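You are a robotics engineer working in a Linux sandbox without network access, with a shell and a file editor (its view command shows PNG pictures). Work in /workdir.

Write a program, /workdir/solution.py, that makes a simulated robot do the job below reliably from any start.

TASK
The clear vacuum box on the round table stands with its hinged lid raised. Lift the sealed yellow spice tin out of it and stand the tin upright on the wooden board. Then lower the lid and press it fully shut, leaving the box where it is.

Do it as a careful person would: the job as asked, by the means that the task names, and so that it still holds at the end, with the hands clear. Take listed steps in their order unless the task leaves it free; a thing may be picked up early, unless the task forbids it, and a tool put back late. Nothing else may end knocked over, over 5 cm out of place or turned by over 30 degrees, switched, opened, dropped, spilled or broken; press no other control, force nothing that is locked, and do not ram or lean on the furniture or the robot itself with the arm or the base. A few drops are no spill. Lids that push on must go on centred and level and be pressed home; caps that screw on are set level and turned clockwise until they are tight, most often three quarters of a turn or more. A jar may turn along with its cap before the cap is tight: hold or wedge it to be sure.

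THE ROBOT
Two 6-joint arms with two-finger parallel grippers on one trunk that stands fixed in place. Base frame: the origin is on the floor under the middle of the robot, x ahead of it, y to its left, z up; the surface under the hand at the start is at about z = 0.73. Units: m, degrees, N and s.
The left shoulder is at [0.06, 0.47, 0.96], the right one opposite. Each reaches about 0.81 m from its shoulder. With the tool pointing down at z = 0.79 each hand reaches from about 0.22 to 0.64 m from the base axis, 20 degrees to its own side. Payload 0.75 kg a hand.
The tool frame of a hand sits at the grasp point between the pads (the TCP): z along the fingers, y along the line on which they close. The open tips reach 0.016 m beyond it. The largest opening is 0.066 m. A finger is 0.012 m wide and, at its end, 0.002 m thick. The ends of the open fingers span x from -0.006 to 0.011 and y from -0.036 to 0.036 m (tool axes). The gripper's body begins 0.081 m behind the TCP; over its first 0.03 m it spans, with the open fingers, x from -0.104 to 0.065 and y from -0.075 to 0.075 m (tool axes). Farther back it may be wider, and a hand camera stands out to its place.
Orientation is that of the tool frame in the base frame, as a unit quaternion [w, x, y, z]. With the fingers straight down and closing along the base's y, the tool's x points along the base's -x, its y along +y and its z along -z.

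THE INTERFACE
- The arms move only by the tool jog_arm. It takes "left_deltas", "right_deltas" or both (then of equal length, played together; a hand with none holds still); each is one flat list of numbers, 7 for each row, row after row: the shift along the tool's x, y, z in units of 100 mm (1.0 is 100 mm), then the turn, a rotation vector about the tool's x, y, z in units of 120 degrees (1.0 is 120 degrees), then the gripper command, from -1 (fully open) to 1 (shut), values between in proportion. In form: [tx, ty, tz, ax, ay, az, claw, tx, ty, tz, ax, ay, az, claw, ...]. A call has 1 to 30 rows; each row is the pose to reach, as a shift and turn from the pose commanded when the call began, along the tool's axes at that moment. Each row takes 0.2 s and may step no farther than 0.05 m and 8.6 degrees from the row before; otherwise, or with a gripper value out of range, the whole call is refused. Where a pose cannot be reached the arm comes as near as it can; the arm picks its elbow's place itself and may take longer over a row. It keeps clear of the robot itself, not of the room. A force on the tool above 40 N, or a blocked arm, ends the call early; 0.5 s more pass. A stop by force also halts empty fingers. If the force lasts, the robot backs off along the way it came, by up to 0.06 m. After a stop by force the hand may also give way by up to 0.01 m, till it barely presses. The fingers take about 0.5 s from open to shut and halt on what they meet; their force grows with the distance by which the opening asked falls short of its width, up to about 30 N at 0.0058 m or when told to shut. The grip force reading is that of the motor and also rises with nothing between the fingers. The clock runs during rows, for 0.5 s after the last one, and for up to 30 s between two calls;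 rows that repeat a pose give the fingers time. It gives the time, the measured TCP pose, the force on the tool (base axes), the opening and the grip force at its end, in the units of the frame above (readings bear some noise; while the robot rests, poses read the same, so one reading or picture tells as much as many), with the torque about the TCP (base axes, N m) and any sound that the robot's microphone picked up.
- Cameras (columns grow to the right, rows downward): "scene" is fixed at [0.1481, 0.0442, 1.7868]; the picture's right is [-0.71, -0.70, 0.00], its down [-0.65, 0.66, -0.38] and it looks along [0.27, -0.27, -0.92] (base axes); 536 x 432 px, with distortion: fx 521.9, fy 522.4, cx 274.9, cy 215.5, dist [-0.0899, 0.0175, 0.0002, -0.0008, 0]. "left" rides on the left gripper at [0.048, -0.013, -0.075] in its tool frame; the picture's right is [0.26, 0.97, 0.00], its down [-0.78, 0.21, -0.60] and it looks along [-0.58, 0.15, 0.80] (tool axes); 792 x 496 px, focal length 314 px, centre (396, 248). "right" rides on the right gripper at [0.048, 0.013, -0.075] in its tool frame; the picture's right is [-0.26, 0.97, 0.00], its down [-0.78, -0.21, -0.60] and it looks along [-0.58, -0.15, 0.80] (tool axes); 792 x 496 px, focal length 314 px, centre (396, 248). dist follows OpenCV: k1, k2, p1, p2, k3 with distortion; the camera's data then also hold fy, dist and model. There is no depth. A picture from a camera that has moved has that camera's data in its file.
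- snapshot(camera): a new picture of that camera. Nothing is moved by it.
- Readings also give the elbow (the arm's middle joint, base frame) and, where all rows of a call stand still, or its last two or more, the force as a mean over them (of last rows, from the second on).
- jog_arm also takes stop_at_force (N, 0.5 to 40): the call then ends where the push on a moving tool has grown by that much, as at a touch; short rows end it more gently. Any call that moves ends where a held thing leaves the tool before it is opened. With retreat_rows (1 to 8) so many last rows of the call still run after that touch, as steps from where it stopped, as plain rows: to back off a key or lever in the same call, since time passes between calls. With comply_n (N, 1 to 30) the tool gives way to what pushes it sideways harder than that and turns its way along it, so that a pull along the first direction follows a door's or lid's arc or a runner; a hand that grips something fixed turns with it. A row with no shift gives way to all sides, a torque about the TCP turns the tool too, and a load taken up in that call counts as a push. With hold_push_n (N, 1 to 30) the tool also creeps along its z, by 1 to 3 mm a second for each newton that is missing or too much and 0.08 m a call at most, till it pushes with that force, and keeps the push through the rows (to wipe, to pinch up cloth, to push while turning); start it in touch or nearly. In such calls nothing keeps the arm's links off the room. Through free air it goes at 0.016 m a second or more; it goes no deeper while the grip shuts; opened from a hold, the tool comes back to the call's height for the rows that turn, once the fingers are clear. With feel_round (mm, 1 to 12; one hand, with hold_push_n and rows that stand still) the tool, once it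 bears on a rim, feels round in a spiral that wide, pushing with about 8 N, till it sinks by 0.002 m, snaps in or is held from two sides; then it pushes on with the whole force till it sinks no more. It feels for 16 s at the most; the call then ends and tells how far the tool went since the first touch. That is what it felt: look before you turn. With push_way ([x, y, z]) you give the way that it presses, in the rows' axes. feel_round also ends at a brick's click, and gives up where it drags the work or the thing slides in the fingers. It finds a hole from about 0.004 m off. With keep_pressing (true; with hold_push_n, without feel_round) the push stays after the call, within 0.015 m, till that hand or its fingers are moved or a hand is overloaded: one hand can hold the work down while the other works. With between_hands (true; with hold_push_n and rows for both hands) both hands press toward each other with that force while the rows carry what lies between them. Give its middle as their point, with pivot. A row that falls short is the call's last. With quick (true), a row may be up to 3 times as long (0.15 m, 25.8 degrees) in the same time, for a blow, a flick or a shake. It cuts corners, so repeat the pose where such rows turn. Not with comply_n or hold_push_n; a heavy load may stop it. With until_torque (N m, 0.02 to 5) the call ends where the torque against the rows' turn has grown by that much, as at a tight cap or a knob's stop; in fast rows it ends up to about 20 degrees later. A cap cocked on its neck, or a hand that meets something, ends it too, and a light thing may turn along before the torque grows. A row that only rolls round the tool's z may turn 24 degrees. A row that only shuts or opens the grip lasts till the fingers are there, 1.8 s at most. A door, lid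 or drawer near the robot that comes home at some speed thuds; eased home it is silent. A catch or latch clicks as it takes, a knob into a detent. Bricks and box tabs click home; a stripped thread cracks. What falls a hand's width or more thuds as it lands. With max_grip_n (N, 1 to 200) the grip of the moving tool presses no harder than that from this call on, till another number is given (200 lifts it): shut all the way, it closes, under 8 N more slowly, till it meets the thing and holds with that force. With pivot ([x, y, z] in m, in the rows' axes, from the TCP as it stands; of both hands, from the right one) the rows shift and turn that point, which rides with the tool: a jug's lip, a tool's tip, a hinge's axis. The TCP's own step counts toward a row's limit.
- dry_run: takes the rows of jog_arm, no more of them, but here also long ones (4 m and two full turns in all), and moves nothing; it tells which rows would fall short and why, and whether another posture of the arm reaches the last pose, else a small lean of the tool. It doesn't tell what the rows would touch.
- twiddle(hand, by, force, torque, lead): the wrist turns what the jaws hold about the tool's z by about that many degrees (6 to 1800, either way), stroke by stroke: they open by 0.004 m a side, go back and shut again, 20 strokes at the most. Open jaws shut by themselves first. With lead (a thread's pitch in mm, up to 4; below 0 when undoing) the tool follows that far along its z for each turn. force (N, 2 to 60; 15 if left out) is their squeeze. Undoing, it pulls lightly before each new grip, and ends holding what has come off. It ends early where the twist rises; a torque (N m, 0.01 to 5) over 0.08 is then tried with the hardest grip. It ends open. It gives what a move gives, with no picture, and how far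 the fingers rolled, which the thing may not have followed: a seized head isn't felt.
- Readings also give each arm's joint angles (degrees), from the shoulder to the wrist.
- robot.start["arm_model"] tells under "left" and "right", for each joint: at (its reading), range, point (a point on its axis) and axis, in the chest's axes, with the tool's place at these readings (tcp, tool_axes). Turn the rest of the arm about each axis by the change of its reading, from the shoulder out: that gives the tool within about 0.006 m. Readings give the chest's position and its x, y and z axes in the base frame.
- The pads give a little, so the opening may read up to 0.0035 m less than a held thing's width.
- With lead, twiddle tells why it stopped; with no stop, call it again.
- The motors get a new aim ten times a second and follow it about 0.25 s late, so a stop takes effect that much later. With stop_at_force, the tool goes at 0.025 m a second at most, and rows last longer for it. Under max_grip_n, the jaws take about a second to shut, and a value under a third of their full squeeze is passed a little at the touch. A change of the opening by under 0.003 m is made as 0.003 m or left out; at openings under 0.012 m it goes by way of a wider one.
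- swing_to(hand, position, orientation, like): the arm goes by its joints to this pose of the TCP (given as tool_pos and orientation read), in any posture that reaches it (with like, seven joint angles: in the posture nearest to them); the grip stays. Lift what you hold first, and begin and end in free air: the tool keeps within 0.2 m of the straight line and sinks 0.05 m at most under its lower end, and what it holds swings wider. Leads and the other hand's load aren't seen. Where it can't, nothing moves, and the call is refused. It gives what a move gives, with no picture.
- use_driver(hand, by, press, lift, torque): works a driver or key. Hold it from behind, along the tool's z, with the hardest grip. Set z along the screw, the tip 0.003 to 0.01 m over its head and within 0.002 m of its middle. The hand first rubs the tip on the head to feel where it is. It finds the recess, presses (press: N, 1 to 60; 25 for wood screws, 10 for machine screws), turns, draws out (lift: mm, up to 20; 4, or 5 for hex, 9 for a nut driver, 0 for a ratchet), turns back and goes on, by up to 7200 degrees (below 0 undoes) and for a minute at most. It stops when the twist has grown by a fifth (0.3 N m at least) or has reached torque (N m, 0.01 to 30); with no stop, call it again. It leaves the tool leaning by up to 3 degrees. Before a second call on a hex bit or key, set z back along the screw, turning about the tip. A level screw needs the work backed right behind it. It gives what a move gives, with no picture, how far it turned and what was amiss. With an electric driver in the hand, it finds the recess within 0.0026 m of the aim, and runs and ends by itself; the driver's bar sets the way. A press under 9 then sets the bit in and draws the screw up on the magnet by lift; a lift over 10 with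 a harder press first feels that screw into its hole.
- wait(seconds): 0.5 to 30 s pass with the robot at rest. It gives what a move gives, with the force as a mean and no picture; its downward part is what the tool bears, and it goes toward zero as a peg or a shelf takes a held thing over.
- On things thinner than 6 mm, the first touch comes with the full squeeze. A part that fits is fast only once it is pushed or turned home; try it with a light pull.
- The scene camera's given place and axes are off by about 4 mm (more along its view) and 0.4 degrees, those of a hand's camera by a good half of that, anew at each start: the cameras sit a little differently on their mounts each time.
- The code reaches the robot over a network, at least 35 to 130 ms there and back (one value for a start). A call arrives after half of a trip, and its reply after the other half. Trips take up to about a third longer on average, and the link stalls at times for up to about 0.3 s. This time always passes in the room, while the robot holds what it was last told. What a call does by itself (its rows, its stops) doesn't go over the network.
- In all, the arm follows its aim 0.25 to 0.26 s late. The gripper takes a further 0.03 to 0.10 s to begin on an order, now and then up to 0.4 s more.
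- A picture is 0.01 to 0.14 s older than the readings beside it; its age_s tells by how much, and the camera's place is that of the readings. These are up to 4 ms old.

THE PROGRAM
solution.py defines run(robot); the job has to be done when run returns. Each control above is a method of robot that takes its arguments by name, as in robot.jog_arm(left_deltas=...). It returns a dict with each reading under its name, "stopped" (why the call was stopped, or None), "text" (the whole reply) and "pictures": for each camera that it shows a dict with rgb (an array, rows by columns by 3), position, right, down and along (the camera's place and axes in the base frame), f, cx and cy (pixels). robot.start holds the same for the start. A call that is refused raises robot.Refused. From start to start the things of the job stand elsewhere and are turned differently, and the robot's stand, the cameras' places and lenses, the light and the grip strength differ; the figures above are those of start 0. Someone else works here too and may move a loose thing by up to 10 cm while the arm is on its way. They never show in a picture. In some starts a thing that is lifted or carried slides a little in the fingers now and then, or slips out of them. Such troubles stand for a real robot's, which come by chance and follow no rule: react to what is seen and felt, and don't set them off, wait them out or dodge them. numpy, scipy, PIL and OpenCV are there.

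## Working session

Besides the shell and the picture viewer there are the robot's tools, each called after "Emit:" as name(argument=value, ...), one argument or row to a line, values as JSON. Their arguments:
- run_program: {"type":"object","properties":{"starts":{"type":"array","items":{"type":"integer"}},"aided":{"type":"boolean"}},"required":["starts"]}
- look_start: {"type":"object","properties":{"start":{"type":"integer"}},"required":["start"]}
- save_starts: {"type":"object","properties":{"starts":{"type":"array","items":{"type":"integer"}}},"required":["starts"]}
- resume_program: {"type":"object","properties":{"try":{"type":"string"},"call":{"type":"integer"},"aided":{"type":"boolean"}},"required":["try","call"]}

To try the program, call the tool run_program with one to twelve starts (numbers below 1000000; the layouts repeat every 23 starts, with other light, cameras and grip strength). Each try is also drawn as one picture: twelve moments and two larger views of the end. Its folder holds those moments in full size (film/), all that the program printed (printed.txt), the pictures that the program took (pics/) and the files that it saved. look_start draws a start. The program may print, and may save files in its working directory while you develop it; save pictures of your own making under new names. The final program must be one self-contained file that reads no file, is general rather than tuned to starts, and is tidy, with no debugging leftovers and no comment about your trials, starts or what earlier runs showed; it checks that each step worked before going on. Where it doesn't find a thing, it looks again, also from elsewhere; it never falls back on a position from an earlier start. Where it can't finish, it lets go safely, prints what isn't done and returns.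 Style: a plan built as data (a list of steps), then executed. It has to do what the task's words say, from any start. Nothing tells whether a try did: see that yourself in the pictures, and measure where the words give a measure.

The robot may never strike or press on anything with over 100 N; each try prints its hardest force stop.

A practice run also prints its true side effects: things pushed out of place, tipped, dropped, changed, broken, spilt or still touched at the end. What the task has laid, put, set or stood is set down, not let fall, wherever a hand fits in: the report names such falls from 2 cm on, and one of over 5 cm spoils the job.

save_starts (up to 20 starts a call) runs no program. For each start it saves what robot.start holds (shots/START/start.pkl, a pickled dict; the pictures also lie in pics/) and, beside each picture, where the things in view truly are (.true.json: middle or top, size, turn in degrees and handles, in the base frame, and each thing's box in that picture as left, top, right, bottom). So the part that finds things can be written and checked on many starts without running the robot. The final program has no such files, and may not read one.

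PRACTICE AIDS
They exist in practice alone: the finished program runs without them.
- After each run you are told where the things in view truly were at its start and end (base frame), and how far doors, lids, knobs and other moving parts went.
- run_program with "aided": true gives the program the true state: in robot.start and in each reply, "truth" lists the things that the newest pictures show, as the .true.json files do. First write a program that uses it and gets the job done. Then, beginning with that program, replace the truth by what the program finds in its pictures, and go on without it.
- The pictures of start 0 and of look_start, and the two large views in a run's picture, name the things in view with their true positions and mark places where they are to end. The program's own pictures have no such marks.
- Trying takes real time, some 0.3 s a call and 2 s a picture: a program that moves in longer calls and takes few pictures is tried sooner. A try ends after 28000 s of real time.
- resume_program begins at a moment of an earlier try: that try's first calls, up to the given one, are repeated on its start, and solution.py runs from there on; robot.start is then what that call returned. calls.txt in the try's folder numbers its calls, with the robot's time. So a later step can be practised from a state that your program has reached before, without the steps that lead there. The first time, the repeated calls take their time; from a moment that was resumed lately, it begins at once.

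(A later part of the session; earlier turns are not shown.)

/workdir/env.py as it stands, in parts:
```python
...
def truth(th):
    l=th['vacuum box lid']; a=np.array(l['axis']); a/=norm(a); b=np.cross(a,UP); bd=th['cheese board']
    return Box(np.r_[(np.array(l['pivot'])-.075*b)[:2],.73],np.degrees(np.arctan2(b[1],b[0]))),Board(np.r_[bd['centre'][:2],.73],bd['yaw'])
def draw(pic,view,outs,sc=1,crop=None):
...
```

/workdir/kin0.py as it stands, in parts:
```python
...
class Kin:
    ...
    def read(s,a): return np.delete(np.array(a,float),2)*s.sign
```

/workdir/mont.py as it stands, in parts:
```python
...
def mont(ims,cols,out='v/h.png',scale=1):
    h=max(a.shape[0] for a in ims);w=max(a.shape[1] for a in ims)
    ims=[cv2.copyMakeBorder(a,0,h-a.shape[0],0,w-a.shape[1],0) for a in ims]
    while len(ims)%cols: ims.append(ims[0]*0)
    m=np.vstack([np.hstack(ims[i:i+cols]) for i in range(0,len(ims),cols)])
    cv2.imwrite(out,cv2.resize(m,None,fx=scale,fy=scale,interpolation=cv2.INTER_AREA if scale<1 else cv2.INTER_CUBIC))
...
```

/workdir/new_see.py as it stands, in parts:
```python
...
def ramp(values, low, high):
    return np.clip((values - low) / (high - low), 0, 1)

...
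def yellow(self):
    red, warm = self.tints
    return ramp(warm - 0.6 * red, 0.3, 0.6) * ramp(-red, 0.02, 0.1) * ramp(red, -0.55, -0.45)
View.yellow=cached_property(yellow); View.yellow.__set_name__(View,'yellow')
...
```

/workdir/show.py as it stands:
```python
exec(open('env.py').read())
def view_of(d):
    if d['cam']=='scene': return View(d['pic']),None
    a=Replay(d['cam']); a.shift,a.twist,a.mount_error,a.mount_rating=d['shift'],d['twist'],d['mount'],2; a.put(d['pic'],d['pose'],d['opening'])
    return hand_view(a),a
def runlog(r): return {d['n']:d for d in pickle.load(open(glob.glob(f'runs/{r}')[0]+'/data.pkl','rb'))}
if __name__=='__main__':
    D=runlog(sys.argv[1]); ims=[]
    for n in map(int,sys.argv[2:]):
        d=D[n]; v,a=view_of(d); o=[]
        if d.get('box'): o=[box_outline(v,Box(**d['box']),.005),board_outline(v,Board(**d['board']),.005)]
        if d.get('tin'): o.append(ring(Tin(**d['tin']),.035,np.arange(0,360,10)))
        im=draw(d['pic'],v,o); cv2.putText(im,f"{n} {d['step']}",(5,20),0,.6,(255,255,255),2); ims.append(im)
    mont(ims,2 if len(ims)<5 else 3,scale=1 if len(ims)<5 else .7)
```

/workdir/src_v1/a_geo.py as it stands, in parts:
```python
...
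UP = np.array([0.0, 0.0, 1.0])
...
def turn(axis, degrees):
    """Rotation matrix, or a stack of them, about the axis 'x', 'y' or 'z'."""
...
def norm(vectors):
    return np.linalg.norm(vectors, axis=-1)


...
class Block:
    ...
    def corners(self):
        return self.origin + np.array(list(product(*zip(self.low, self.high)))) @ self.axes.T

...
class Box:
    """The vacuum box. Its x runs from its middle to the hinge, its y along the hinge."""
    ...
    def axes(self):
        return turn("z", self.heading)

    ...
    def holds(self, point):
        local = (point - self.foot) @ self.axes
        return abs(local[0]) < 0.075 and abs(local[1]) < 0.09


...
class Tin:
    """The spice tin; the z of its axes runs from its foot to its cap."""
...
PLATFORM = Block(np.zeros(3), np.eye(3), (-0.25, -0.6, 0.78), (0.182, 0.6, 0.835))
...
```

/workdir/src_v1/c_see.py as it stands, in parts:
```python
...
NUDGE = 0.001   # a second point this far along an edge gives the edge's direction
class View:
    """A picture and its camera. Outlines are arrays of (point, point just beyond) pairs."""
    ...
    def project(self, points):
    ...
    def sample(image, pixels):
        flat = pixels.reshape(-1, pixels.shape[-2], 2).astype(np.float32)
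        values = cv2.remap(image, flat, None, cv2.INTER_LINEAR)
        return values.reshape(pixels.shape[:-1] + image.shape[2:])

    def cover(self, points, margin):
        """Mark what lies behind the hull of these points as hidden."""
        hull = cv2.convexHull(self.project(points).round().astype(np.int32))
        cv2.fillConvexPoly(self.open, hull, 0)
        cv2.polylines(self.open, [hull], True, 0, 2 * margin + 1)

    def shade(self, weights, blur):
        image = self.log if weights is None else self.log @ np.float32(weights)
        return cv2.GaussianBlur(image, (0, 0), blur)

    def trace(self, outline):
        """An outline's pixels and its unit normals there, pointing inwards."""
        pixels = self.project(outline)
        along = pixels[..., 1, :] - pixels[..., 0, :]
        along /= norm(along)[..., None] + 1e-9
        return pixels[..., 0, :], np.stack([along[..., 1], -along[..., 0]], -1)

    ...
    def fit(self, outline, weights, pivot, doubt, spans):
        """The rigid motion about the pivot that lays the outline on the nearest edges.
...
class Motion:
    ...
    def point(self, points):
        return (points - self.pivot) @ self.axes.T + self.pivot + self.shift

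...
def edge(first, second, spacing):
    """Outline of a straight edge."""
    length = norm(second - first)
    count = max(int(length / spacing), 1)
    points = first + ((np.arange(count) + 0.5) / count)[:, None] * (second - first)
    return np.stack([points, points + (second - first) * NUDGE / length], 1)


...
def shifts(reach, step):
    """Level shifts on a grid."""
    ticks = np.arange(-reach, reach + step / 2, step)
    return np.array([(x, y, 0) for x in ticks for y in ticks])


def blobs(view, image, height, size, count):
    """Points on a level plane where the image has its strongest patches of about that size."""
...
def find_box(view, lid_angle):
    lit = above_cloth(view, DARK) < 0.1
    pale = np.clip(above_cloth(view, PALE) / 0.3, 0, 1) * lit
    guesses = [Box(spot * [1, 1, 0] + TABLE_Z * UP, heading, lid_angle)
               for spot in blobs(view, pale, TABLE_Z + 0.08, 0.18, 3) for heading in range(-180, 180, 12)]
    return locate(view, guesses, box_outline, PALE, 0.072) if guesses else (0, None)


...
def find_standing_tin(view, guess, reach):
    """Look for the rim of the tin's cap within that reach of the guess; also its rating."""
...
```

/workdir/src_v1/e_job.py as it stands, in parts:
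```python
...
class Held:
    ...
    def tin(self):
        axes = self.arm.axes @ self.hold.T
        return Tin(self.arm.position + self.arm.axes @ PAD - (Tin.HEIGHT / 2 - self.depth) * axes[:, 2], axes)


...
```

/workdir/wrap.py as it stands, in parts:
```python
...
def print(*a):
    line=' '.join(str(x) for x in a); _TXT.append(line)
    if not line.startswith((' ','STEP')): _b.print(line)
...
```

```bash
cd /workdir && cat >> new_see.py <<'E'

def dot(first, second):
    return (first * second).sum(-1)

def matches(self, outlines, weights, blur, contrast):
    image = self.shade(weights, blur)
    dx, dy = (cv2.Sobel(image, cv2.CV_32F, *order) * (2.5 * blur / 8) for order in ((1, 0), (0, 1)))
    pixels, normals = self.trace(outlines)
    field = cv2.GaussianBlur(np.dstack([(dx * dx - dy * dy).mean(2), 2 * (dx * dy).mean(2)]), (0, 0), blur)
    field /= norm(field)[..., None] + contrast ** 2
    normals = np.stack([normals[..., 0] ** 2 - normals[..., 1] ** 2, 2 * normals.prod(-1)], -1)
    return dot(self.sample(field, pixels), normals), self.sample(self.open, pixels)

CAP=0.013
def tin_outline(view, middle, axis, count):
    """The tin's rims and flanks as the camera sees them, and the length that each piece shows."""
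    radius, half = Tin.RADIUS, Tin.HEIGHT / 2
    sight = view.position - middle
    level = dot(sight, axis)[..., None]
    front = sight - level * axis
    distance = norm(front)[..., None]
    front = front / distance
    shoulder = np.arccos(np.minimum(radius / distance, 1))
    share = (np.arange(count) + 0.5) / count * 2 - 1
    ones, flank = np.ones_like(shoulder * share), share[::2] + 1 / count
    arcs = [np.where(level > half, np.pi, shoulder), np.where(level < -half, np.pi, shoulder), shoulder]
    ...
E
sed -i '/^CAP=0.013/,$d' new_see.py; cat >> new_see.py <<'E'
CAP=0.013
def tin_outline(view, tin, spacing):
    """The rims and flanks of the tin that the camera sees."""
    half = tin.HEIGHT / 2
    x, y, level = (view.position - tin.middle) @ tin.axes
    front, shoulder = np.arctan2(y, x), np.arccos(min(tin.RADIUS / np.hypot(x, y), 1))

    def on_wall(angle, height):
        angle, height = np.broadcast_arrays(front + angle, height)
        return tin.middle + np.stack([tin.RADIUS * np.cos(angle), tin.RADIUS * np.sin(angle), height], -1) @ tin.axes.T

    pieces = [edge(on_wall(side * shoulder, -half), on_wall(side * shoulder, half), spacing) for side in (1, -1)]
    for height, whole in ((half, level > half), (-half, level < -half), (half - CAP, False)):
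        arc = np.pi if whole else shoulder
        angles = np.arange(-arc, arc, spacing / tin.RADIUS)
        pieces.append(on_wall(angles[:, None] + [0, NUDGE / tin.RADIUS], height))
    return np.concatenate(pieces)
E
cat > t22.py <<'E'
exec(open('show.py').read().split("if __name__")[0]); exec(open('new_see.py').read())
ims=[]
for r,n in (('012_start19',6),('012_start11',10),('012_start4',8),('012_start20',4),('011_start10',7),('012_start9',3)):
    d=runlog(r)[n]; v,a=view_of(d); tin=Tin(**d['tin'])
    if not d['held']: tin=find_standing_tin(v,tin,.04)[1]
    for k in range(2):
        m=v.fit(tin_outline(v,tin,.002),None,tin.middle,(3,3,3,.004,.004,.004),(8,5,3)); tin=Tin(m.point(tin.middle),m.axes@tin.axes)
    c=(tin.middle+.01*UP,520); sc=round(220/v.pixels(tin.middle,.052),1)
    ims.append(draw(d['pic'],v,[tin_outline(v,tin,.004)],sc,c))
mont(ims,3)
E
python3 t22.py
```

```text
(no output)
```

View /workdir/v/h.png

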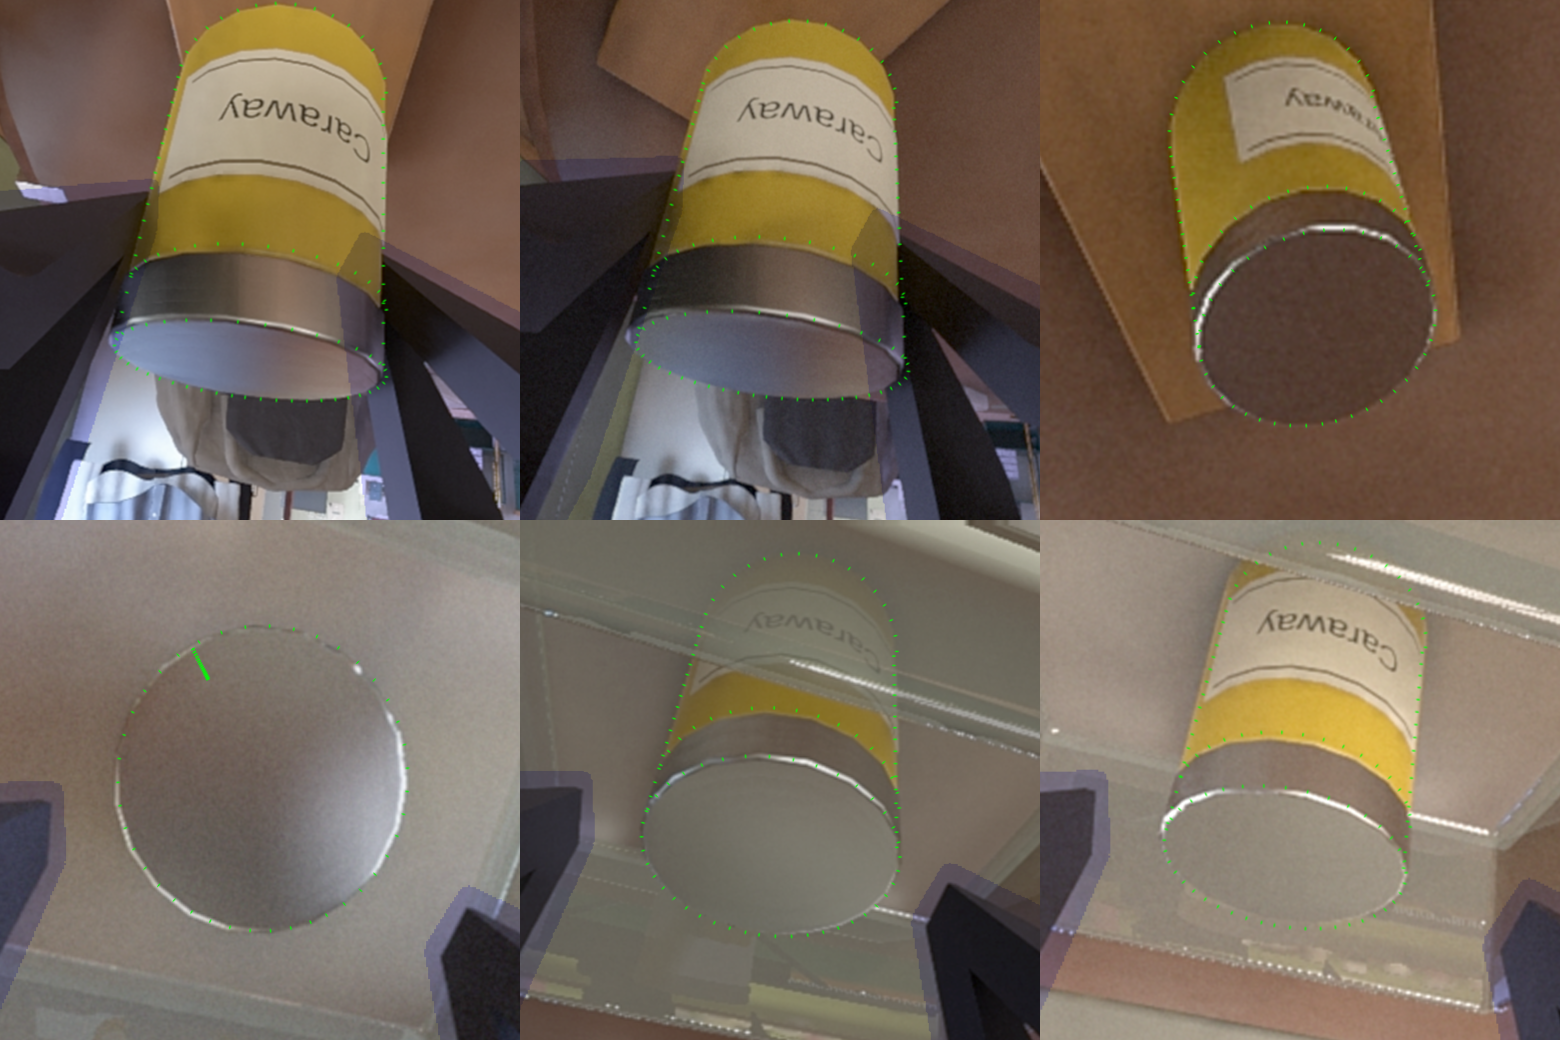

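```bash
cd /workdir && sed -i '/^def dot(first/,$d' new_see.py && cat >> new_see.py <<'E'
def edge_field(self, weights, blur, contrast):
    key = weights, blur, contrast
    F=self.__dict__.setdefault('fields',{})
    if key not in F:
        image = self.shade(weights, blur)
        dx, dy = (cv2.Sobel(image, cv2.CV_32F, *order) * (2.5 * blur / 8) for order in ((1, 0), (0, 1)))
        if weights is None:
            field = cv2.GaussianBlur(np.dstack([(dx * dx - dy * dy).mean(2), 2 * (dx * dy).mean(2)]), (0, 0), blur)
            field /= norm(field)[..., None] + contrast ** 2
        else:
            field = np.dstack([dx, dy])
            field /= np.hypot(norm(field), contrast)[..., None]
        F[key] = field
    return F[key]
def rate(self, outlines, weights, blur, contrast):
    pixels, normals = self.trace(outlines)
    if weights is None:
        normals = np.stack([normals[..., 0] ** 2 - normals[..., 1] ** 2, 2 * normals.prod(-1)], -1)
    seen = self.sample(self.open, pixels)
    match = (self.sample(edge_field(self,weights, blur, contrast), pixels) * normals).sum(-1)
    if weights is not None:
        match = match ** 3
    return (match * seen).sum(-1) / np.maximum(seen.sum(-1), 0.5 * seen.shape[-1])
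View.rate=rate
Tin.CAP=0.012
def surface(self, angle, height, radius=Tin.RADIUS):
    angle, height, radius = np.broadcast_arrays(angle, height, radius)
    return self.middle + np.stack([radius * np.cos(angle), radius * np.sin(angle), height], -1) @ self.axes.T
Tin.surface=surface
def resting(cls, spot, heading, tilt):
    """Resting on a level surface over that spot, with its cap tilted towards the heading."""
    axes = turn("z", heading) @ turn("y", tilt)
    return cls(spot + (cls.RADIUS * abs(axes[2, 0]) + cls.HEIGHT / 2 * abs(axes[2, 2])) * UP, axes)
Tin.resting=classmethod(resting)

def tin_outline(view, tin, spacing):
    """The rims and flanks of the tin that the camera sees."""
    half = tin.HEIGHT / 2
    x, y, level = (view.position - tin.middle) @ tin.axes
    front, shoulder = np.arctan2(y, x), np.arccos(min(tin.RADIUS / np.hypot(x, y), 1))
    slant = np.sin(shoulder) * np.hypot(x, y) / norm([x, y, level]) + 0.01
    pieces = [edge(*tin.surface(front + side, [-half, half]), spacing / slant) for side in (shoulder, -shoulder)]
    for height, whole in ((half, level > half), (-half, level < -half), (half - tin.CAP, False)):
        arc = np.pi if whole else shoulder
        angles = front + np.arange(-arc, arc, spacing / tin.RADIUS / (1 if whole else min(3*slant,1)))
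        pieces.append(tin.surface(angles[:, None] + [0, NUDGE / tin.RADIUS], height))
    return np.concatenate(pieces)

def tin_paint(view, tin):
    """Points on the tin, how much of its picture each stands for, and how yellow each is: -1 not, 0 maybe, 1 surely."""
    half = tin.HEIGHT / 2
    angle, height = np.meshgrid(np.arange(14) * np.pi / 7, np.arange(-0.03, half, 0.01))
    points, normals = tin.surface(angle, height), tin.surface(angle, 0, 1) - tin.middle
    paint = np.array([1,0,0,0,1,1,-1])[:, None] + 0 * angle
    for end in (1, -1):
        points = np.r_[points, tin.surface(angle[:2], end * half, np.array([[0.012], [0.021]]))]
        normals = np.r_[normals, np.broadcast_to(end * tin.axes[:, 2] * 0.65, (2, 14, 3))]
        paint = np.r_[paint, np.full((2, 14), -end)]
    sight = view.position - points
    share = (normals * sight).sum(-1) / norm(sight) / 30
    return points[share > 0], share[share > 0], paint[share > 0]

def rate_tin(view, tin, grid, spacing, blur, parts=False):
    edges = view.rate(tin_outline(view, tin, spacing) + grid[:, None, None], None, blur, 0.03)
    points, share, paint = tin_paint(view, tin)
    pixels = view.project(points + grid[:, None])
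    yellow, seen = view.sample(view.yellow, pixels), view.sample(view.open, pixels)
    colour = (seen * (np.where(paint < 0, -yellow, yellow) - 0.25 * (paint > 0))) @ share
    if parts: return edges[0], colour[0]
    return edges + colour

ATTITUDES = [(0, 0, 0), (0, 180, 0.1)] + [(heading, tilt, doubt) for tilt, doubt in ((90, 0.05), (55, 0.15), (125, .15)) for heading in range(0, 360, 15)]
def find_tin(view, spot, reach, attitudes=ATTITUDES, dbg=False):
    """The tin, resting within reach of that spot on a level surface, and its rating."""
    blur = round(max(view.pixels(spot + 0.04 * UP, 0.0013), 0.8), 1)
    rough = []
    for heading, tilt, doubt in attitudes:
        tin, grid = Tin.resting(spot, heading, tilt), shifts(reach, 0.005 if tilt % 180 else 0.0025)
        ratings = rate_tin(view, tin, grid, 0.008, blur)
        rough.append((ratings.max() - doubt, tilt, doubt, replace(tin, middle=tin.middle + grid[ratings.argmax()])))
    rough.sort(key=lambda option: -option[0])
    fine = []
    for _, tilt, doubt, tin in rough[:4] + [o for o in rough[4:] if o[1]==0]:
        for spans in ((4 * blur, 3 * blur), (2.5 * blur, 1.5 * blur + 1)):
            turns = 8 if tilt % 180 else 0
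            motion = view.fit(tin_outline(view, tin, 0.002), None, tin.middle, (turns, turns, turns, 0.004, 0.004, 0.003), spans)
            tin = Tin(motion.point(tin.middle), motion.axes @ tin.axes)
        fine.append((rate_tin(view, tin, np.zeros((1, 3)), 0.003, max(blur / 2, 0.8))[0] - doubt, tin, rate_tin(view, tin, np.zeros((1, 3)), 0.003, max(blur / 2, 0.8),True)))
    fine.sort(key=lambda option: -option[0])
    return fine if dbg else fine[0][:2]
E
cat > t23.py <<'E'
exec(open('show.py').read().split("if __name__")[0]); exec(open('new_see.py').read())
from multiprocessing import Pool
cv2.setNumThreads(1)
def job(r):
    D=runlog(r[5:]); out=[]; TB=None; res=[]
    for n,d in D.items():
        th={t['name']:t for t in d['truth'] or []}
        if n==1: TB,_=truth(th)
        if not d['step'].startswith(('reach','check')) or 'spice tin' not in th: continue
        v,a=view_of(d); tt=th['spice tin']; c=np.array(tt['centre']); box=Box(**d['box'])
        if TB.holds(c): spot=box.foot+.006*UP; reach=.06
        else: spot=np.r_[d['tin']['middle'][:2],.742 if c[2]>.771 else .73]; reach=.04
        t=time.time(); f=find_tin(v,spot,reach,dbg=True); t=time.time()-t
        s,tin,p=f[0]; px=v.project(tin_outline(v,tin,.003)[:,0]); bb=np.r_[np.maximum(px.min(0),0),px.max(0)]
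        e=np.abs(bb-tt['box']).max()
        other=[x[0] for x in f[1:] if norm(x[1].middle-tin.middle)>.008 or x[1].axes[:,2]@tin.axes[:,2]<.9]
        tl=np.degrees(np.arccos(tin.axes[2,2]))
        res.append((r[5:],n,s,p[0],p[1],max(other+[0]),e,tl,tt['tilt'],tin.middle[2]-c[2],t))
    return res
if __name__=='__main__':
    with Pool(2) as p: R=sum(p.map(job,sorted(glob.glob('runs/01[012]_*'))),[])
    pickle.dump(R,open('v/R.pkl','wb')); A=np.array([x[2:] for x in R]); print(len(R),np.percentile(A,[2,10,50,90,98],axis=0).round(3))
    for x in R:
        if x[2]<.65 or x[6]>12 or x[2]-x[5]<.12 or x[8]>10: print(x[0],x[1],np.round(x[2:],2))
E
time python3 t23.py
```

```text
multiprocessing.pool.RemoteTraceback: 
"""
Traceback (most recent call last):
  File "/workdir/t23.py", line 15, in job
    e=np.abs(bb-tt['box']).max()
                ~~^^^^^^^
KeyError: 'box'
"""

The above exception was the direct cause of the following exception:

Traceback (most recent call last):
  File "/workdir/t23.py", line 21, in <module>
    with Pool(2) as p: R=sum(p.map(job,sorted(glob.glob('runs/01[012]_*'))),[])
                             ~~~~~^^^^^^^^^^^^^^^^^^^^^^^^^^^^^^^^^^^^^^^^^
KeyError: 'box'

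real	0m4.488s
user	0m7.923s
sys	0m0.240s
```

```bash
cd /workdir && sed -i "s/e=np.abs(bb-tt\['box'\]).max()/e=norm((tin.middle-c)[:2])*1000/; s/x\[6\]>12/x[6]>28/" t23.py && time python3 t23.py
```

```text
178 [[ 0.532  0.441 -0.058  0.342  1.513  0.     0.    -0.013  0.597]
 [ 0.702  0.609 -0.002  0.488  3.075  0.     0.    -0.008  0.63 ]
 [ 0.869  0.836  0.026  0.641  7.155  0.     0.     0.     0.995]
 [ 1.031  0.935  0.265  0.779 14.71   0.    15.     0.004  1.104]
 [ 1.077  0.957  0.368  0.841 28.903 95.664 15.     0.007  1.237]]
010_start13 10 [ 0.45  0.6   0.    0.42 13.2  47.5   0.    0.    1.09]
011_start10 10 [ 0.71  0.65  0.11  0.62 10.87 90.5  90.   -0.    1.08]
011_start10 11 [ 0.88  0.86  0.07  0.54 12.27 89.85 90.    0.01  1.11]
012_start11 11 [ 0.63  0.55  0.08  0.59  7.08  0.   15.   -0.    0.74]
012_start11 12 [ 0.98  0.63  0.35  0.64 17.43  0.   15.   -0.01  0.73]
012_start11 13 [ 0.88  0.54  0.34  0.6  11.24  0.   15.   -0.01  0.75]
012_start11 14 [ 0.83  0.48  0.35  0.81 12.23  0.   15.   -0.01  0.75]
012_start11 15 [ 0.81  0.51  0.34  0.68 13.31 86.61 15.   -0.01  0.74]
012_start11 16 [ 0.78  0.4   0.44  0.7  28.39 92.24 15.   -0.02  0.78]
012_start11 17 [ 0.98  0.63  0.36  0.7  18.33  0.   15.   -0.01  0.75]
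012_start11 18 [ 0.77  0.43  0.34  0.71 13.46  0.   15.   -0.    0.78]
012_start11 19 [  0.76   0.59   0.26   0.69   7.3  180.    15.    -0.01   0.77]
012_start11 20 [ 0.92  0.62  0.35  0.73 23.36 88.91 15.   -0.01  0.85]
012_start11 21 [ 1.    0.63  0.36  0.79 20.61  0.   15.   -0.01  0.76]
012_start11 22 [ 0.89  0.65  0.39  0.78  3.79 27.96 15.    0.    0.77]
012_start11 23 [ 0.69  0.47  0.22  0.59  4.78  0.   15.   -0.    0.79]
012_start11 24 [ 0.82  0.53  0.35  0.65 12.94 87.87 15.   -0.01  0.8 ]
012_start11 25 [ 1.03  0.67  0.36  0.74 21.44  0.   15.   -0.01  0.77]
012_start11 26 [ 0.81  0.45  0.36  0.61 13.35  0.   15.   -0.    0.78]
012_start11 27 [ 0.77  0.39  0.38  0.73 16.25  0.   15.   -0.    0.77]
012_start11 28 [ 0.75  0.49  0.31  0.71 29.5  86.42 15.   -0.01  0.79]
012_start11 29 [  0.76   0.6    0.27   0.66   7.84 180.    15.    -0.01   0.76]
012_start11 30 [ 1.    0.67  0.37  0.73 24.18 86.87 15.   -0.01  0.78]
012_start14 15 [ 0.49  0.61 -0.07  0.4  34.72 83.34  0.   -0.01  0.71]
012_start16 5 [0.62 0.6  0.02 0.36 7.95 0.   0.   0.   1.01]
012_start19 11 [ 0.31  0.39 -0.03  0.25 59.77 99.68  0.   -0.01  0.66]
012_start19 12 [ 0.49  0.49 -0.01  0.32 40.69  0.    0.   -0.    0.69]
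012_start2 3 [ 0.92  0.93 -0.01  0.8   5.25  0.    0.    0.    1.14]
012_start20 6 [  0.57   0.8   -0.12   0.48   8.29 180.     0.     0.     1.01]
012_start5 6 [0.57 0.56 0.   0.49 5.52 0.   0.   0.   0.99]
real	1m28.433s
user	2m48.154s
sys	0m1.649s
```

```bash
cd /workdir && cat > t24.py <<'E'
exec(open('show.py').read().split("if __name__")[0]); exec(open('new_see.py').read())
ims=[]
for arg in sys.argv[1:]:
    r,n=arg.split(':'); D=runlog(r); d=D[int(n)]; TB,_=truth({t['name']:t for t in D[1]['truth']})
    v,a=view_of(d); c=np.array([t for t in d['truth'] if t['name']=='spice tin'][0]['centre']); box=Box(**d['box'])
    if TB.holds(c): spot=box.foot+.006*UP; reach=.06
    else: spot=np.r_[d['tin']['middle'][:2],.742 if c[2]>.771 else .73]; reach=.04
    s,tin=find_tin(v,spot,reach)
    im=draw(d['pic'],v,[tin_outline(v,tin,.004)]); im[v.yellow>.5]//=np.uint8([1,1,2]); cv2.putText(im,f"{arg} {s:.2f} {d['step']}",(5,20),0,.7,(255,255,255),2); ims.append(im[:400,100:700]); cv2.putText(ims[-1],f"{arg} {s:.2f}",(5,390),0,.7,(0,255,255),2)
mont(ims,3,scale=.85)
E
python3 t24.py 010_start13:10 012_start14:15 012_start19:11 012_start19:12 012_start20:6 012_start5:6 012_start16:5 012_start11:15 012_start11:19
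```

```text
(no output)
```

View /workdir/v/h.png

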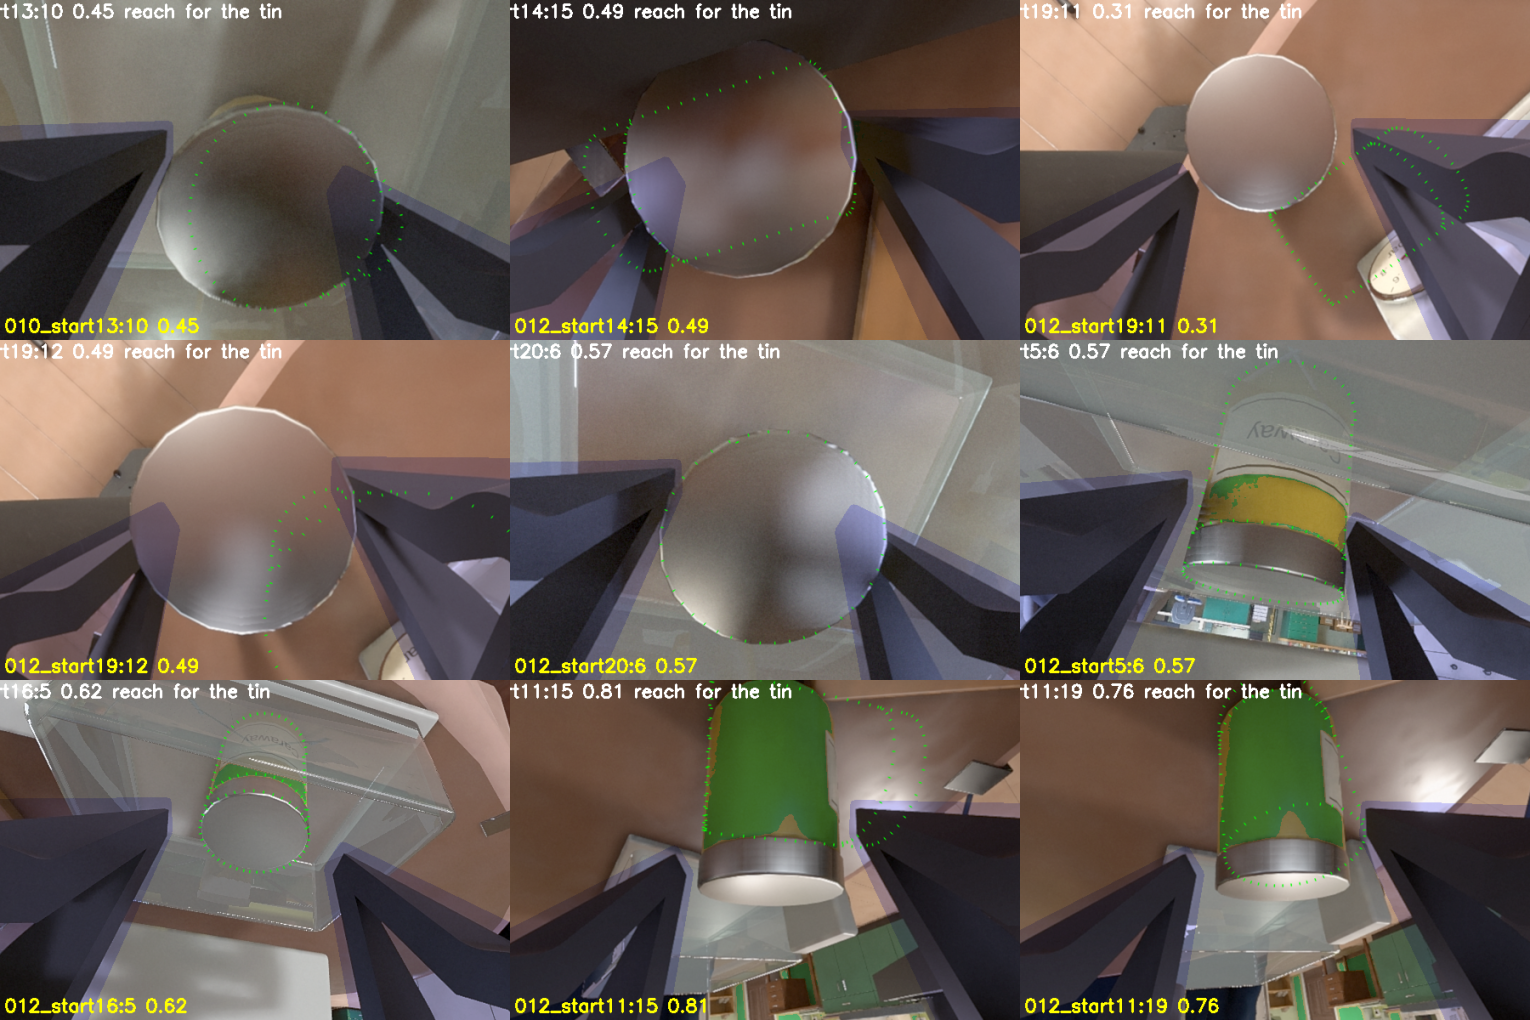

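```bash
cd /workdir && python3 - <<'E'
s=open('new_see.py').read()
s=s.replace("return ramp(warm - 0.6 * red, 0.3, 0.6) * ramp(-red, 0.02, 0.1) * ramp(red, -0.55, -0.45)",
"return ramp(warm - np.clip(0.33 + 1.1 * red, 0.05, 0.42), 0, 0.15) * ramp(red, -0.55, -0.45)")
s=s[:s.index('ATTITUDES =')]+'''
ATTITUDES = [(0, 0, 0), (0, 180, 0.1)] + [(heading, tilt, doubt) for tilt, doubt in ((90, 0.03), (55, 0.12), (125, .12)) for heading in range(0, 360, 15)]
def tin_blur(view, point):
    return round(max(view.pixels(point, 0.0011), 0.8), 1)

def slide_tin(view, tin, grid, blur):
    ratings = rate_tin(view, tin, grid, 0.007, blur)
    return ratings.max(), replace(tin, middle=tin.middle + grid[ratings.argmax()])

def follow_tin(view, tin, reach, parts=False):
    """The tin, within that reach of where it was and turned little; also its rating."""
    blur = tin_blur(view, tin.middle)
    grid = np.concatenate([shifts(reach, 0.002) + height * UP for height in (-0.008, -0.004, 0, 0.004, 0.008)])
    _, tin = slide_tin(view, tin, grid, blur)
    for spans in ((5 * blur, 4 * blur), (3 * blur, 1.5 * blur + 1)):
        turns = 3 if tin.axes[2, 2] > 0.999 else 8
        motion = view.fit(tin_outline(view, tin, 0.002), None, tin.middle, (turns, turns, turns, 0.004, 0.004, 0.004), spans)
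        tin = Tin(motion.point(tin.middle), motion.axes @ tin.axes)
    rating = rate_tin(view, tin, np.zeros((1, 3)), 0.003, max(blur / 2, 0.8))[0]
    p = rate_tin(view, tin, np.zeros((1, 3)), 0.003, max(blur / 2, 0.8),True)
    if tin.axes[2, 2] > 0.99:
        tin = Tin(tin.middle + 0.025 * (tin.axes[:, 2] - UP), np.eye(3))
    return (rating, tin, p) if parts else (rating, tin)

def find_tin(view, spot, reach, attitudes=ATTITUDES, dbg=False):
    """The tin, resting within reach of that spot on a level surface, and its rating."""
    blur = tin_blur(view, spot + 0.04 * UP) * 1.3
    rough = []
    for heading, tilt, doubt in attitudes:
        rating, tin = slide_tin(view, Tin.resting(spot, heading, tilt), shifts(reach, 0.005 if tilt % 180 else 0.0025), blur)
        rough.append((rating - doubt, doubt, tin))
    fine = []
    for _, doubt, tin in rough[:1] + sorted(rough[1:], key=lambda option: -option[0])[:4]:
        rating, tin, p = follow_tin(view, tin, 0.006, True)
        fine.append((rating - doubt, tin, p))
    fine.sort(key=lambda option: -option[0])
    return fine if dbg else fine[0][:2]
'''
open('new_see.py','w').write(s)
s=open('t23.py').read()
s=s.replace("t=time.time(); f=find_tin(v,spot,reach,dbg=True);","close=norm(a.position-c)<.075\n        t=time.time(); f=[follow_tin(v,Tin(**d['tin']),.012,True)] if close else find_tin(v,spot,reach,dbg=True);")
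s=s.replace("tin.middle[2]-c[2],t))","(tin.middle[2]-c[2])*1e3,t))").replace("or x[8]>10:","or abs(x[8]-x[7])>9:")
open('t23.py','w').write(s)
E
time python3 t23.py
```

```text
178 [[ 0.675  0.497 -0.002  0.     1.325  0.     0.    -8.75   0.13 ]
 [ 0.767  0.682 -0.     0.     2.705  0.     0.    -4.21   0.138]
 [ 0.897  0.864  0.056  0.556  6.234  0.     0.     0.222  0.791]
 [ 1.094  0.936  0.256  0.764 12.694  0.    15.     4.559  1.312]
 [ 1.374  0.958  0.44   0.825 24.737 14.878 15.     7.902  1.438]]
011_start8 3 [ 0.87  0.87 -0.    0.75  9.11  0.    0.    0.93  1.33]
012_start11 15 [ 0.64  0.46  0.17  0.    9.56  0.   15.   -0.41  0.17]
012_start11 16 [ 0.77  0.43  0.34  0.   13.41  0.   15.    4.55  0.18]
012_start11 19 [ 0.87  0.61  0.26  0.    6.21  0.   15.   -2.53  0.18]
012_start11 20 [ 0.91  0.53  0.38  0.    7.74  0.   15.    4.79  0.19]
012_start11 23 [ 0.87  0.63  0.25  0.    6.66  0.   15.   -1.41  0.18]
012_start11 24 [ 0.87  0.5   0.37  0.    8.07  0.   15.    5.1   0.19]
012_start11 27 [ 0.91  0.64  0.27  0.    6.7   0.   15.   -0.98  0.16]
012_start11 28 [ 0.87  0.63  0.25  0.    5.93  0.   15.   -1.94  0.17]
012_start11 29 [ 0.87  0.61  0.26  0.    6.26  0.   15.   -2.33  0.16]
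012_start11 30 [ 0.81  0.45  0.36  0.    9.33  0.   15.    4.63  0.18]
012_start16 5 [0.65 0.61 0.03 0.34 8.2  0.   0.   2.01 1.37]
012_start2 3 [0.94 0.91 0.02 0.83 5.36 0.   0.   0.01 1.24]
012_start5 6 [0.61 0.49 0.11 0.   6.03 0.   0.   3.39 0.16]
real	1m8.930s
user	2m9.648s
sys	0m2.077s
```

```bash
cd /workdir && cat > t25.py <<'E'
exec(open('show.py').read().split("if __name__")[0]); exec(open('new_see.py').read())
from multiprocessing import Pool
cv2.setNumThreads(1)
def job(r):
    D=runlog(r[5:]); out=[]; k=0
    for n,d in D.items():
        if d['cam']!='scene': continue
        k+=1
        if k>2: break
        th={t['name']:t for t in d['truth'] or []}
        v,a=view_of(d); v.cover(PLATFORM.corners(),3); tt=th.get('spice tin'); c=np.array(tt['centre']) if tt else np.zeros(3)
        if n==1: box=find_box(v,90)[1]; TB,_=truth(th)
        s=f"{r[9:]}:{n} tilt {tt and tt['tilt']}"
        spots=[(box.foot+.006*UP,.05)]+[(p-.03*UP,.03) for p in blobs(v,v.yellow,.76,.05,3) if not box.holds(p)]
        for p,reach in spots:
            f=find_tin(v,p,reach,dbg=True); rt,tin,pp=f[0]
            other=[x[0] for x in f[1:] if norm(x[1].middle-tin.middle)>.008 or x[1].axes[:,2]@tin.axes[:,2]<.9]
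            e=tin.middle-c-(box.foot-TB.foot)
            s+=f" | {rt:.2f} ({pp[0]:.2f} {pp[1]:.2f} /{max(other+[0]):.2f}) e {norm(e[:2])*1e3:.0f} z {e[2]*1e3:.0f} t {np.degrees(np.arccos(tin.axes[2,2])):.0f}"
        out.append(s)
    return out
if __name__=='__main__':
    with Pool(2) as p: print('\n'.join(sum(p.map(job,sorted(glob.glob('runs/01[012]_*'))),[])))
E
time python3 t25.py
```

```text
start13:1 tilt 0 | 0.76 (0.62 0.14 /0.67) e 4 z -7 t 0 | 0.73 (0.41 0.35 /0.70) e 583 z -23 t 113 | 0.73 (0.41 0.35 /0.70) e 583 z -23 t 113 | 0.53 (0.41 0.15 /0.44) e 789 z -26 t 114
start13:6 tilt 0 | 0.72 (0.60 0.11 /0.59) e 6 z -9 t 0 | 0.71 (0.39 0.36 /0.69) e 586 z -19 t 114 | 0.71 (0.39 0.36 /0.69) e 586 z -19 t 114 | 0.52 (0.39 0.16 /0.49) e 794 z -26 t 114
start0:1 tilt 0 | 0.77 (0.71 0.06 /0.57) e 5 z -8 t 0 | 0.45 (0.40 0.08 /0.42) e 391 z -26 t 110 | 0.37 (0.35 0.05 /0.35) e 508 z -18 t 79 | 0.48 (0.50 0.01 /0.42) e 593 z -25 t 111
start1:1 tilt 0 | 0.35 (0.49 -0.11 /0.33) e 43 z -18 t 86 | 0.25 (0.25 -0.00 /0.16) e 529 z -10 t 0
start10:1 tilt 0 | 0.79 (0.70 0.09 /0.59) e 2 z 2 t 0 | 0.74 (0.35 0.43 /0.65) e 434 z -20 t 90 | 0.53 (0.39 0.17 /0.48) e 598 z -9 t 73 | 0.41 (0.35 0.18 /0.36) e 495 z -2 t 56
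start10:9 tilt 90 | 1.14 (0.63 0.53 /0.85) e 5 z -8 t 90 | 0.76 (0.34 0.45 /0.75) e 463 z -17 t 116 | 0.52 (0.38 0.17 /0.46) e 619 z -1 t 72
start35:1 tilt 0 | 0.74 (0.64 0.10 /0.49) e 4 z -3 t 0 | 0.64 (0.38 0.28 /0.60) e 441 z -24 t 84 | 0.64 (0.61 0.05 /0.55) e 568 z -20 t 78 | 0.44 (0.36 0.11 /0.43) e 567 z -20 t 76
start6:1 tilt 0 | 0.37 (0.55 -0.06 /0.25) e 34 z 5 t 56
start8:1 tilt 0 | 0.63 (0.54 0.09 /0.45) e 10 z -9 t 8 | 0.85 (0.39 0.49 /0.76) e 419 z -26 t 107 | 0.41 (0.40 0.14 /0.40) e 476 z -8 t 55
start11:1 tilt 0 | 0.75 (0.66 0.09 /0.57) e 2 z -4 t 0 | 0.60 (0.39 0.24 /0.54) e 629 z -18 t 114 | 0.54 (0.34 0.23 /0.47) e 618 z -14 t 88 | 0.41 (0.37 0.07 /0.34) e 789 z -12 t 78
start14:1 tilt 0 | 0.85 (0.78 0.06 /0.63) e 2 z -3 t 0 | 0.60 (0.38 0.26 /0.59) e 440 z -22 t 83 | 0.47 (0.42 0.09 /0.44) e 649 z -24 t 105 | 0.39 (0.44 0.07 /0.38) e 571 z 8 t 122
start15:1 tilt 0 | 0.79 (0.75 0.03 /0.57) e 5 z -10 t 0 | 0.56 (0.46 0.13 /0.50) e 468 z -15 t 98 | 0.73 (0.68 0.16 /0.49) e 458 z -1 t 32 | 0.30 (0.24 0.09 /0.22) e 498 z -23 t 90
start16:1 tilt 0 | 0.80 (0.70 0.10 /0.57) e 5 z -10 t 0 | 0.54 (0.40 0.17 /0.50) e 647 z -23 t 115 | 0.42 (0.45 0.09 /0.38) e 786 z -5 t 118 | 0.57 (0.45 0.14 /0.43) e 810 z -7 t 92
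start16:17 tilt 0 | 0.17 (0.21 -0.04 /0.16) e 301 z 3 t 0 | 0.51 (0.39 0.15 /0.51) e 564 z -33 t 117 | 0.56 (0.45 0.14 /0.48) e 696 z -13 t 91 | 0.40 (0.44 0.08 /0.40) e 698 z 1 t 120
start18:1 tilt 0 | 0.85 (0.77 0.07 /0.64) e 4 z -6 t 0 | 0.49 (0.42 0.10 /0.47) e 593 z -22 t 90 | 0.41 (0.42 0.01 /0.33) e 750 z -9 t 71
start19:1 tilt 0 | 0.96 (0.83 0.13 /0.72) e 5 z -8 t 0 | 0.48 (0.25 0.25 /0.43) e 546 z -24 t 91 | 0.44 (0.39 0.08 /0.36) e 701 z -25 t 109
start2:1 tilt 0 | 0.84 (0.75 0.09 /0.60) e 5 z -9 t 0 | 0.52 (0.33 0.22 /0.49) e 559 z -20 t 88 | 0.52 (0.33 0.22 /0.49) e 559 z -20 t 88 | 0.37 (0.44 0.05 /0.36) e 699 z 2 t 120
start20:1 tilt 0 | 0.98 (0.83 0.15 /0.72) e 6 z -11 t 0 | 0.70 (0.27 0.46 /0.67) e 449 z -27 t 96 | 0.47 (0.39 0.20 /0.38) e 472 z 10 t 128
start4:1 tilt 0 | 0.88 (0.81 0.07 /0.66) e 3 z -8 t 0 | 0.58 (0.37 0.24 /0.46) e 452 z -25 t 112 | 0.60 (0.51 0.19 /0.54) e 436 z -2 t 170 | 0.48 (0.42 0.09 /0.42) e 606 z -8 t 72
start5:1 tilt 0 | 1.03 (0.87 0.17 /0.74) e 7 z -10 t 0 | 0.56 (0.36 0.23 /0.42) e 476 z -28 t 111 | 0.48 (0.32 0.19 /0.47) e 466 z -18 t 96
start5:7 tilt 90 | 0.32 (0.46 -0.11 /0.23) e 210 z 3 t 96 | 1.27 (0.60 0.70 /1.21) e 3 z -0 t 101 | 0.63 (0.45 0.21 /0.52) e 539 z -12 t 117 | 0.41 (0.40 0.04 /0.35) e 693 z -5 t 109
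start7:1 tilt 0 | 1.01 (0.83 0.18 /0.71) e 4 z -4 t 0 | 0.62 (0.42 0.23 /0.59) e 503 z -22 t 104 | 0.62 (0.42 0.23 /0.45) e 503 z -22 t 104
start9:1 tilt 0 | 0.72 (0.70 0.02 /0.55) e 0 z 2 t 0 | 0.48 (0.51 0.09 /0.46) e 608 z 9 t 130 | 0.49 (0.48 0.11 /0.47) e 593 z -3 t 160 | 0.56 (0.54 0.14 /0.45) e 826 z -7 t 51
real	0m37.063s
user	1m9.027s
sys	0m0.524s
```

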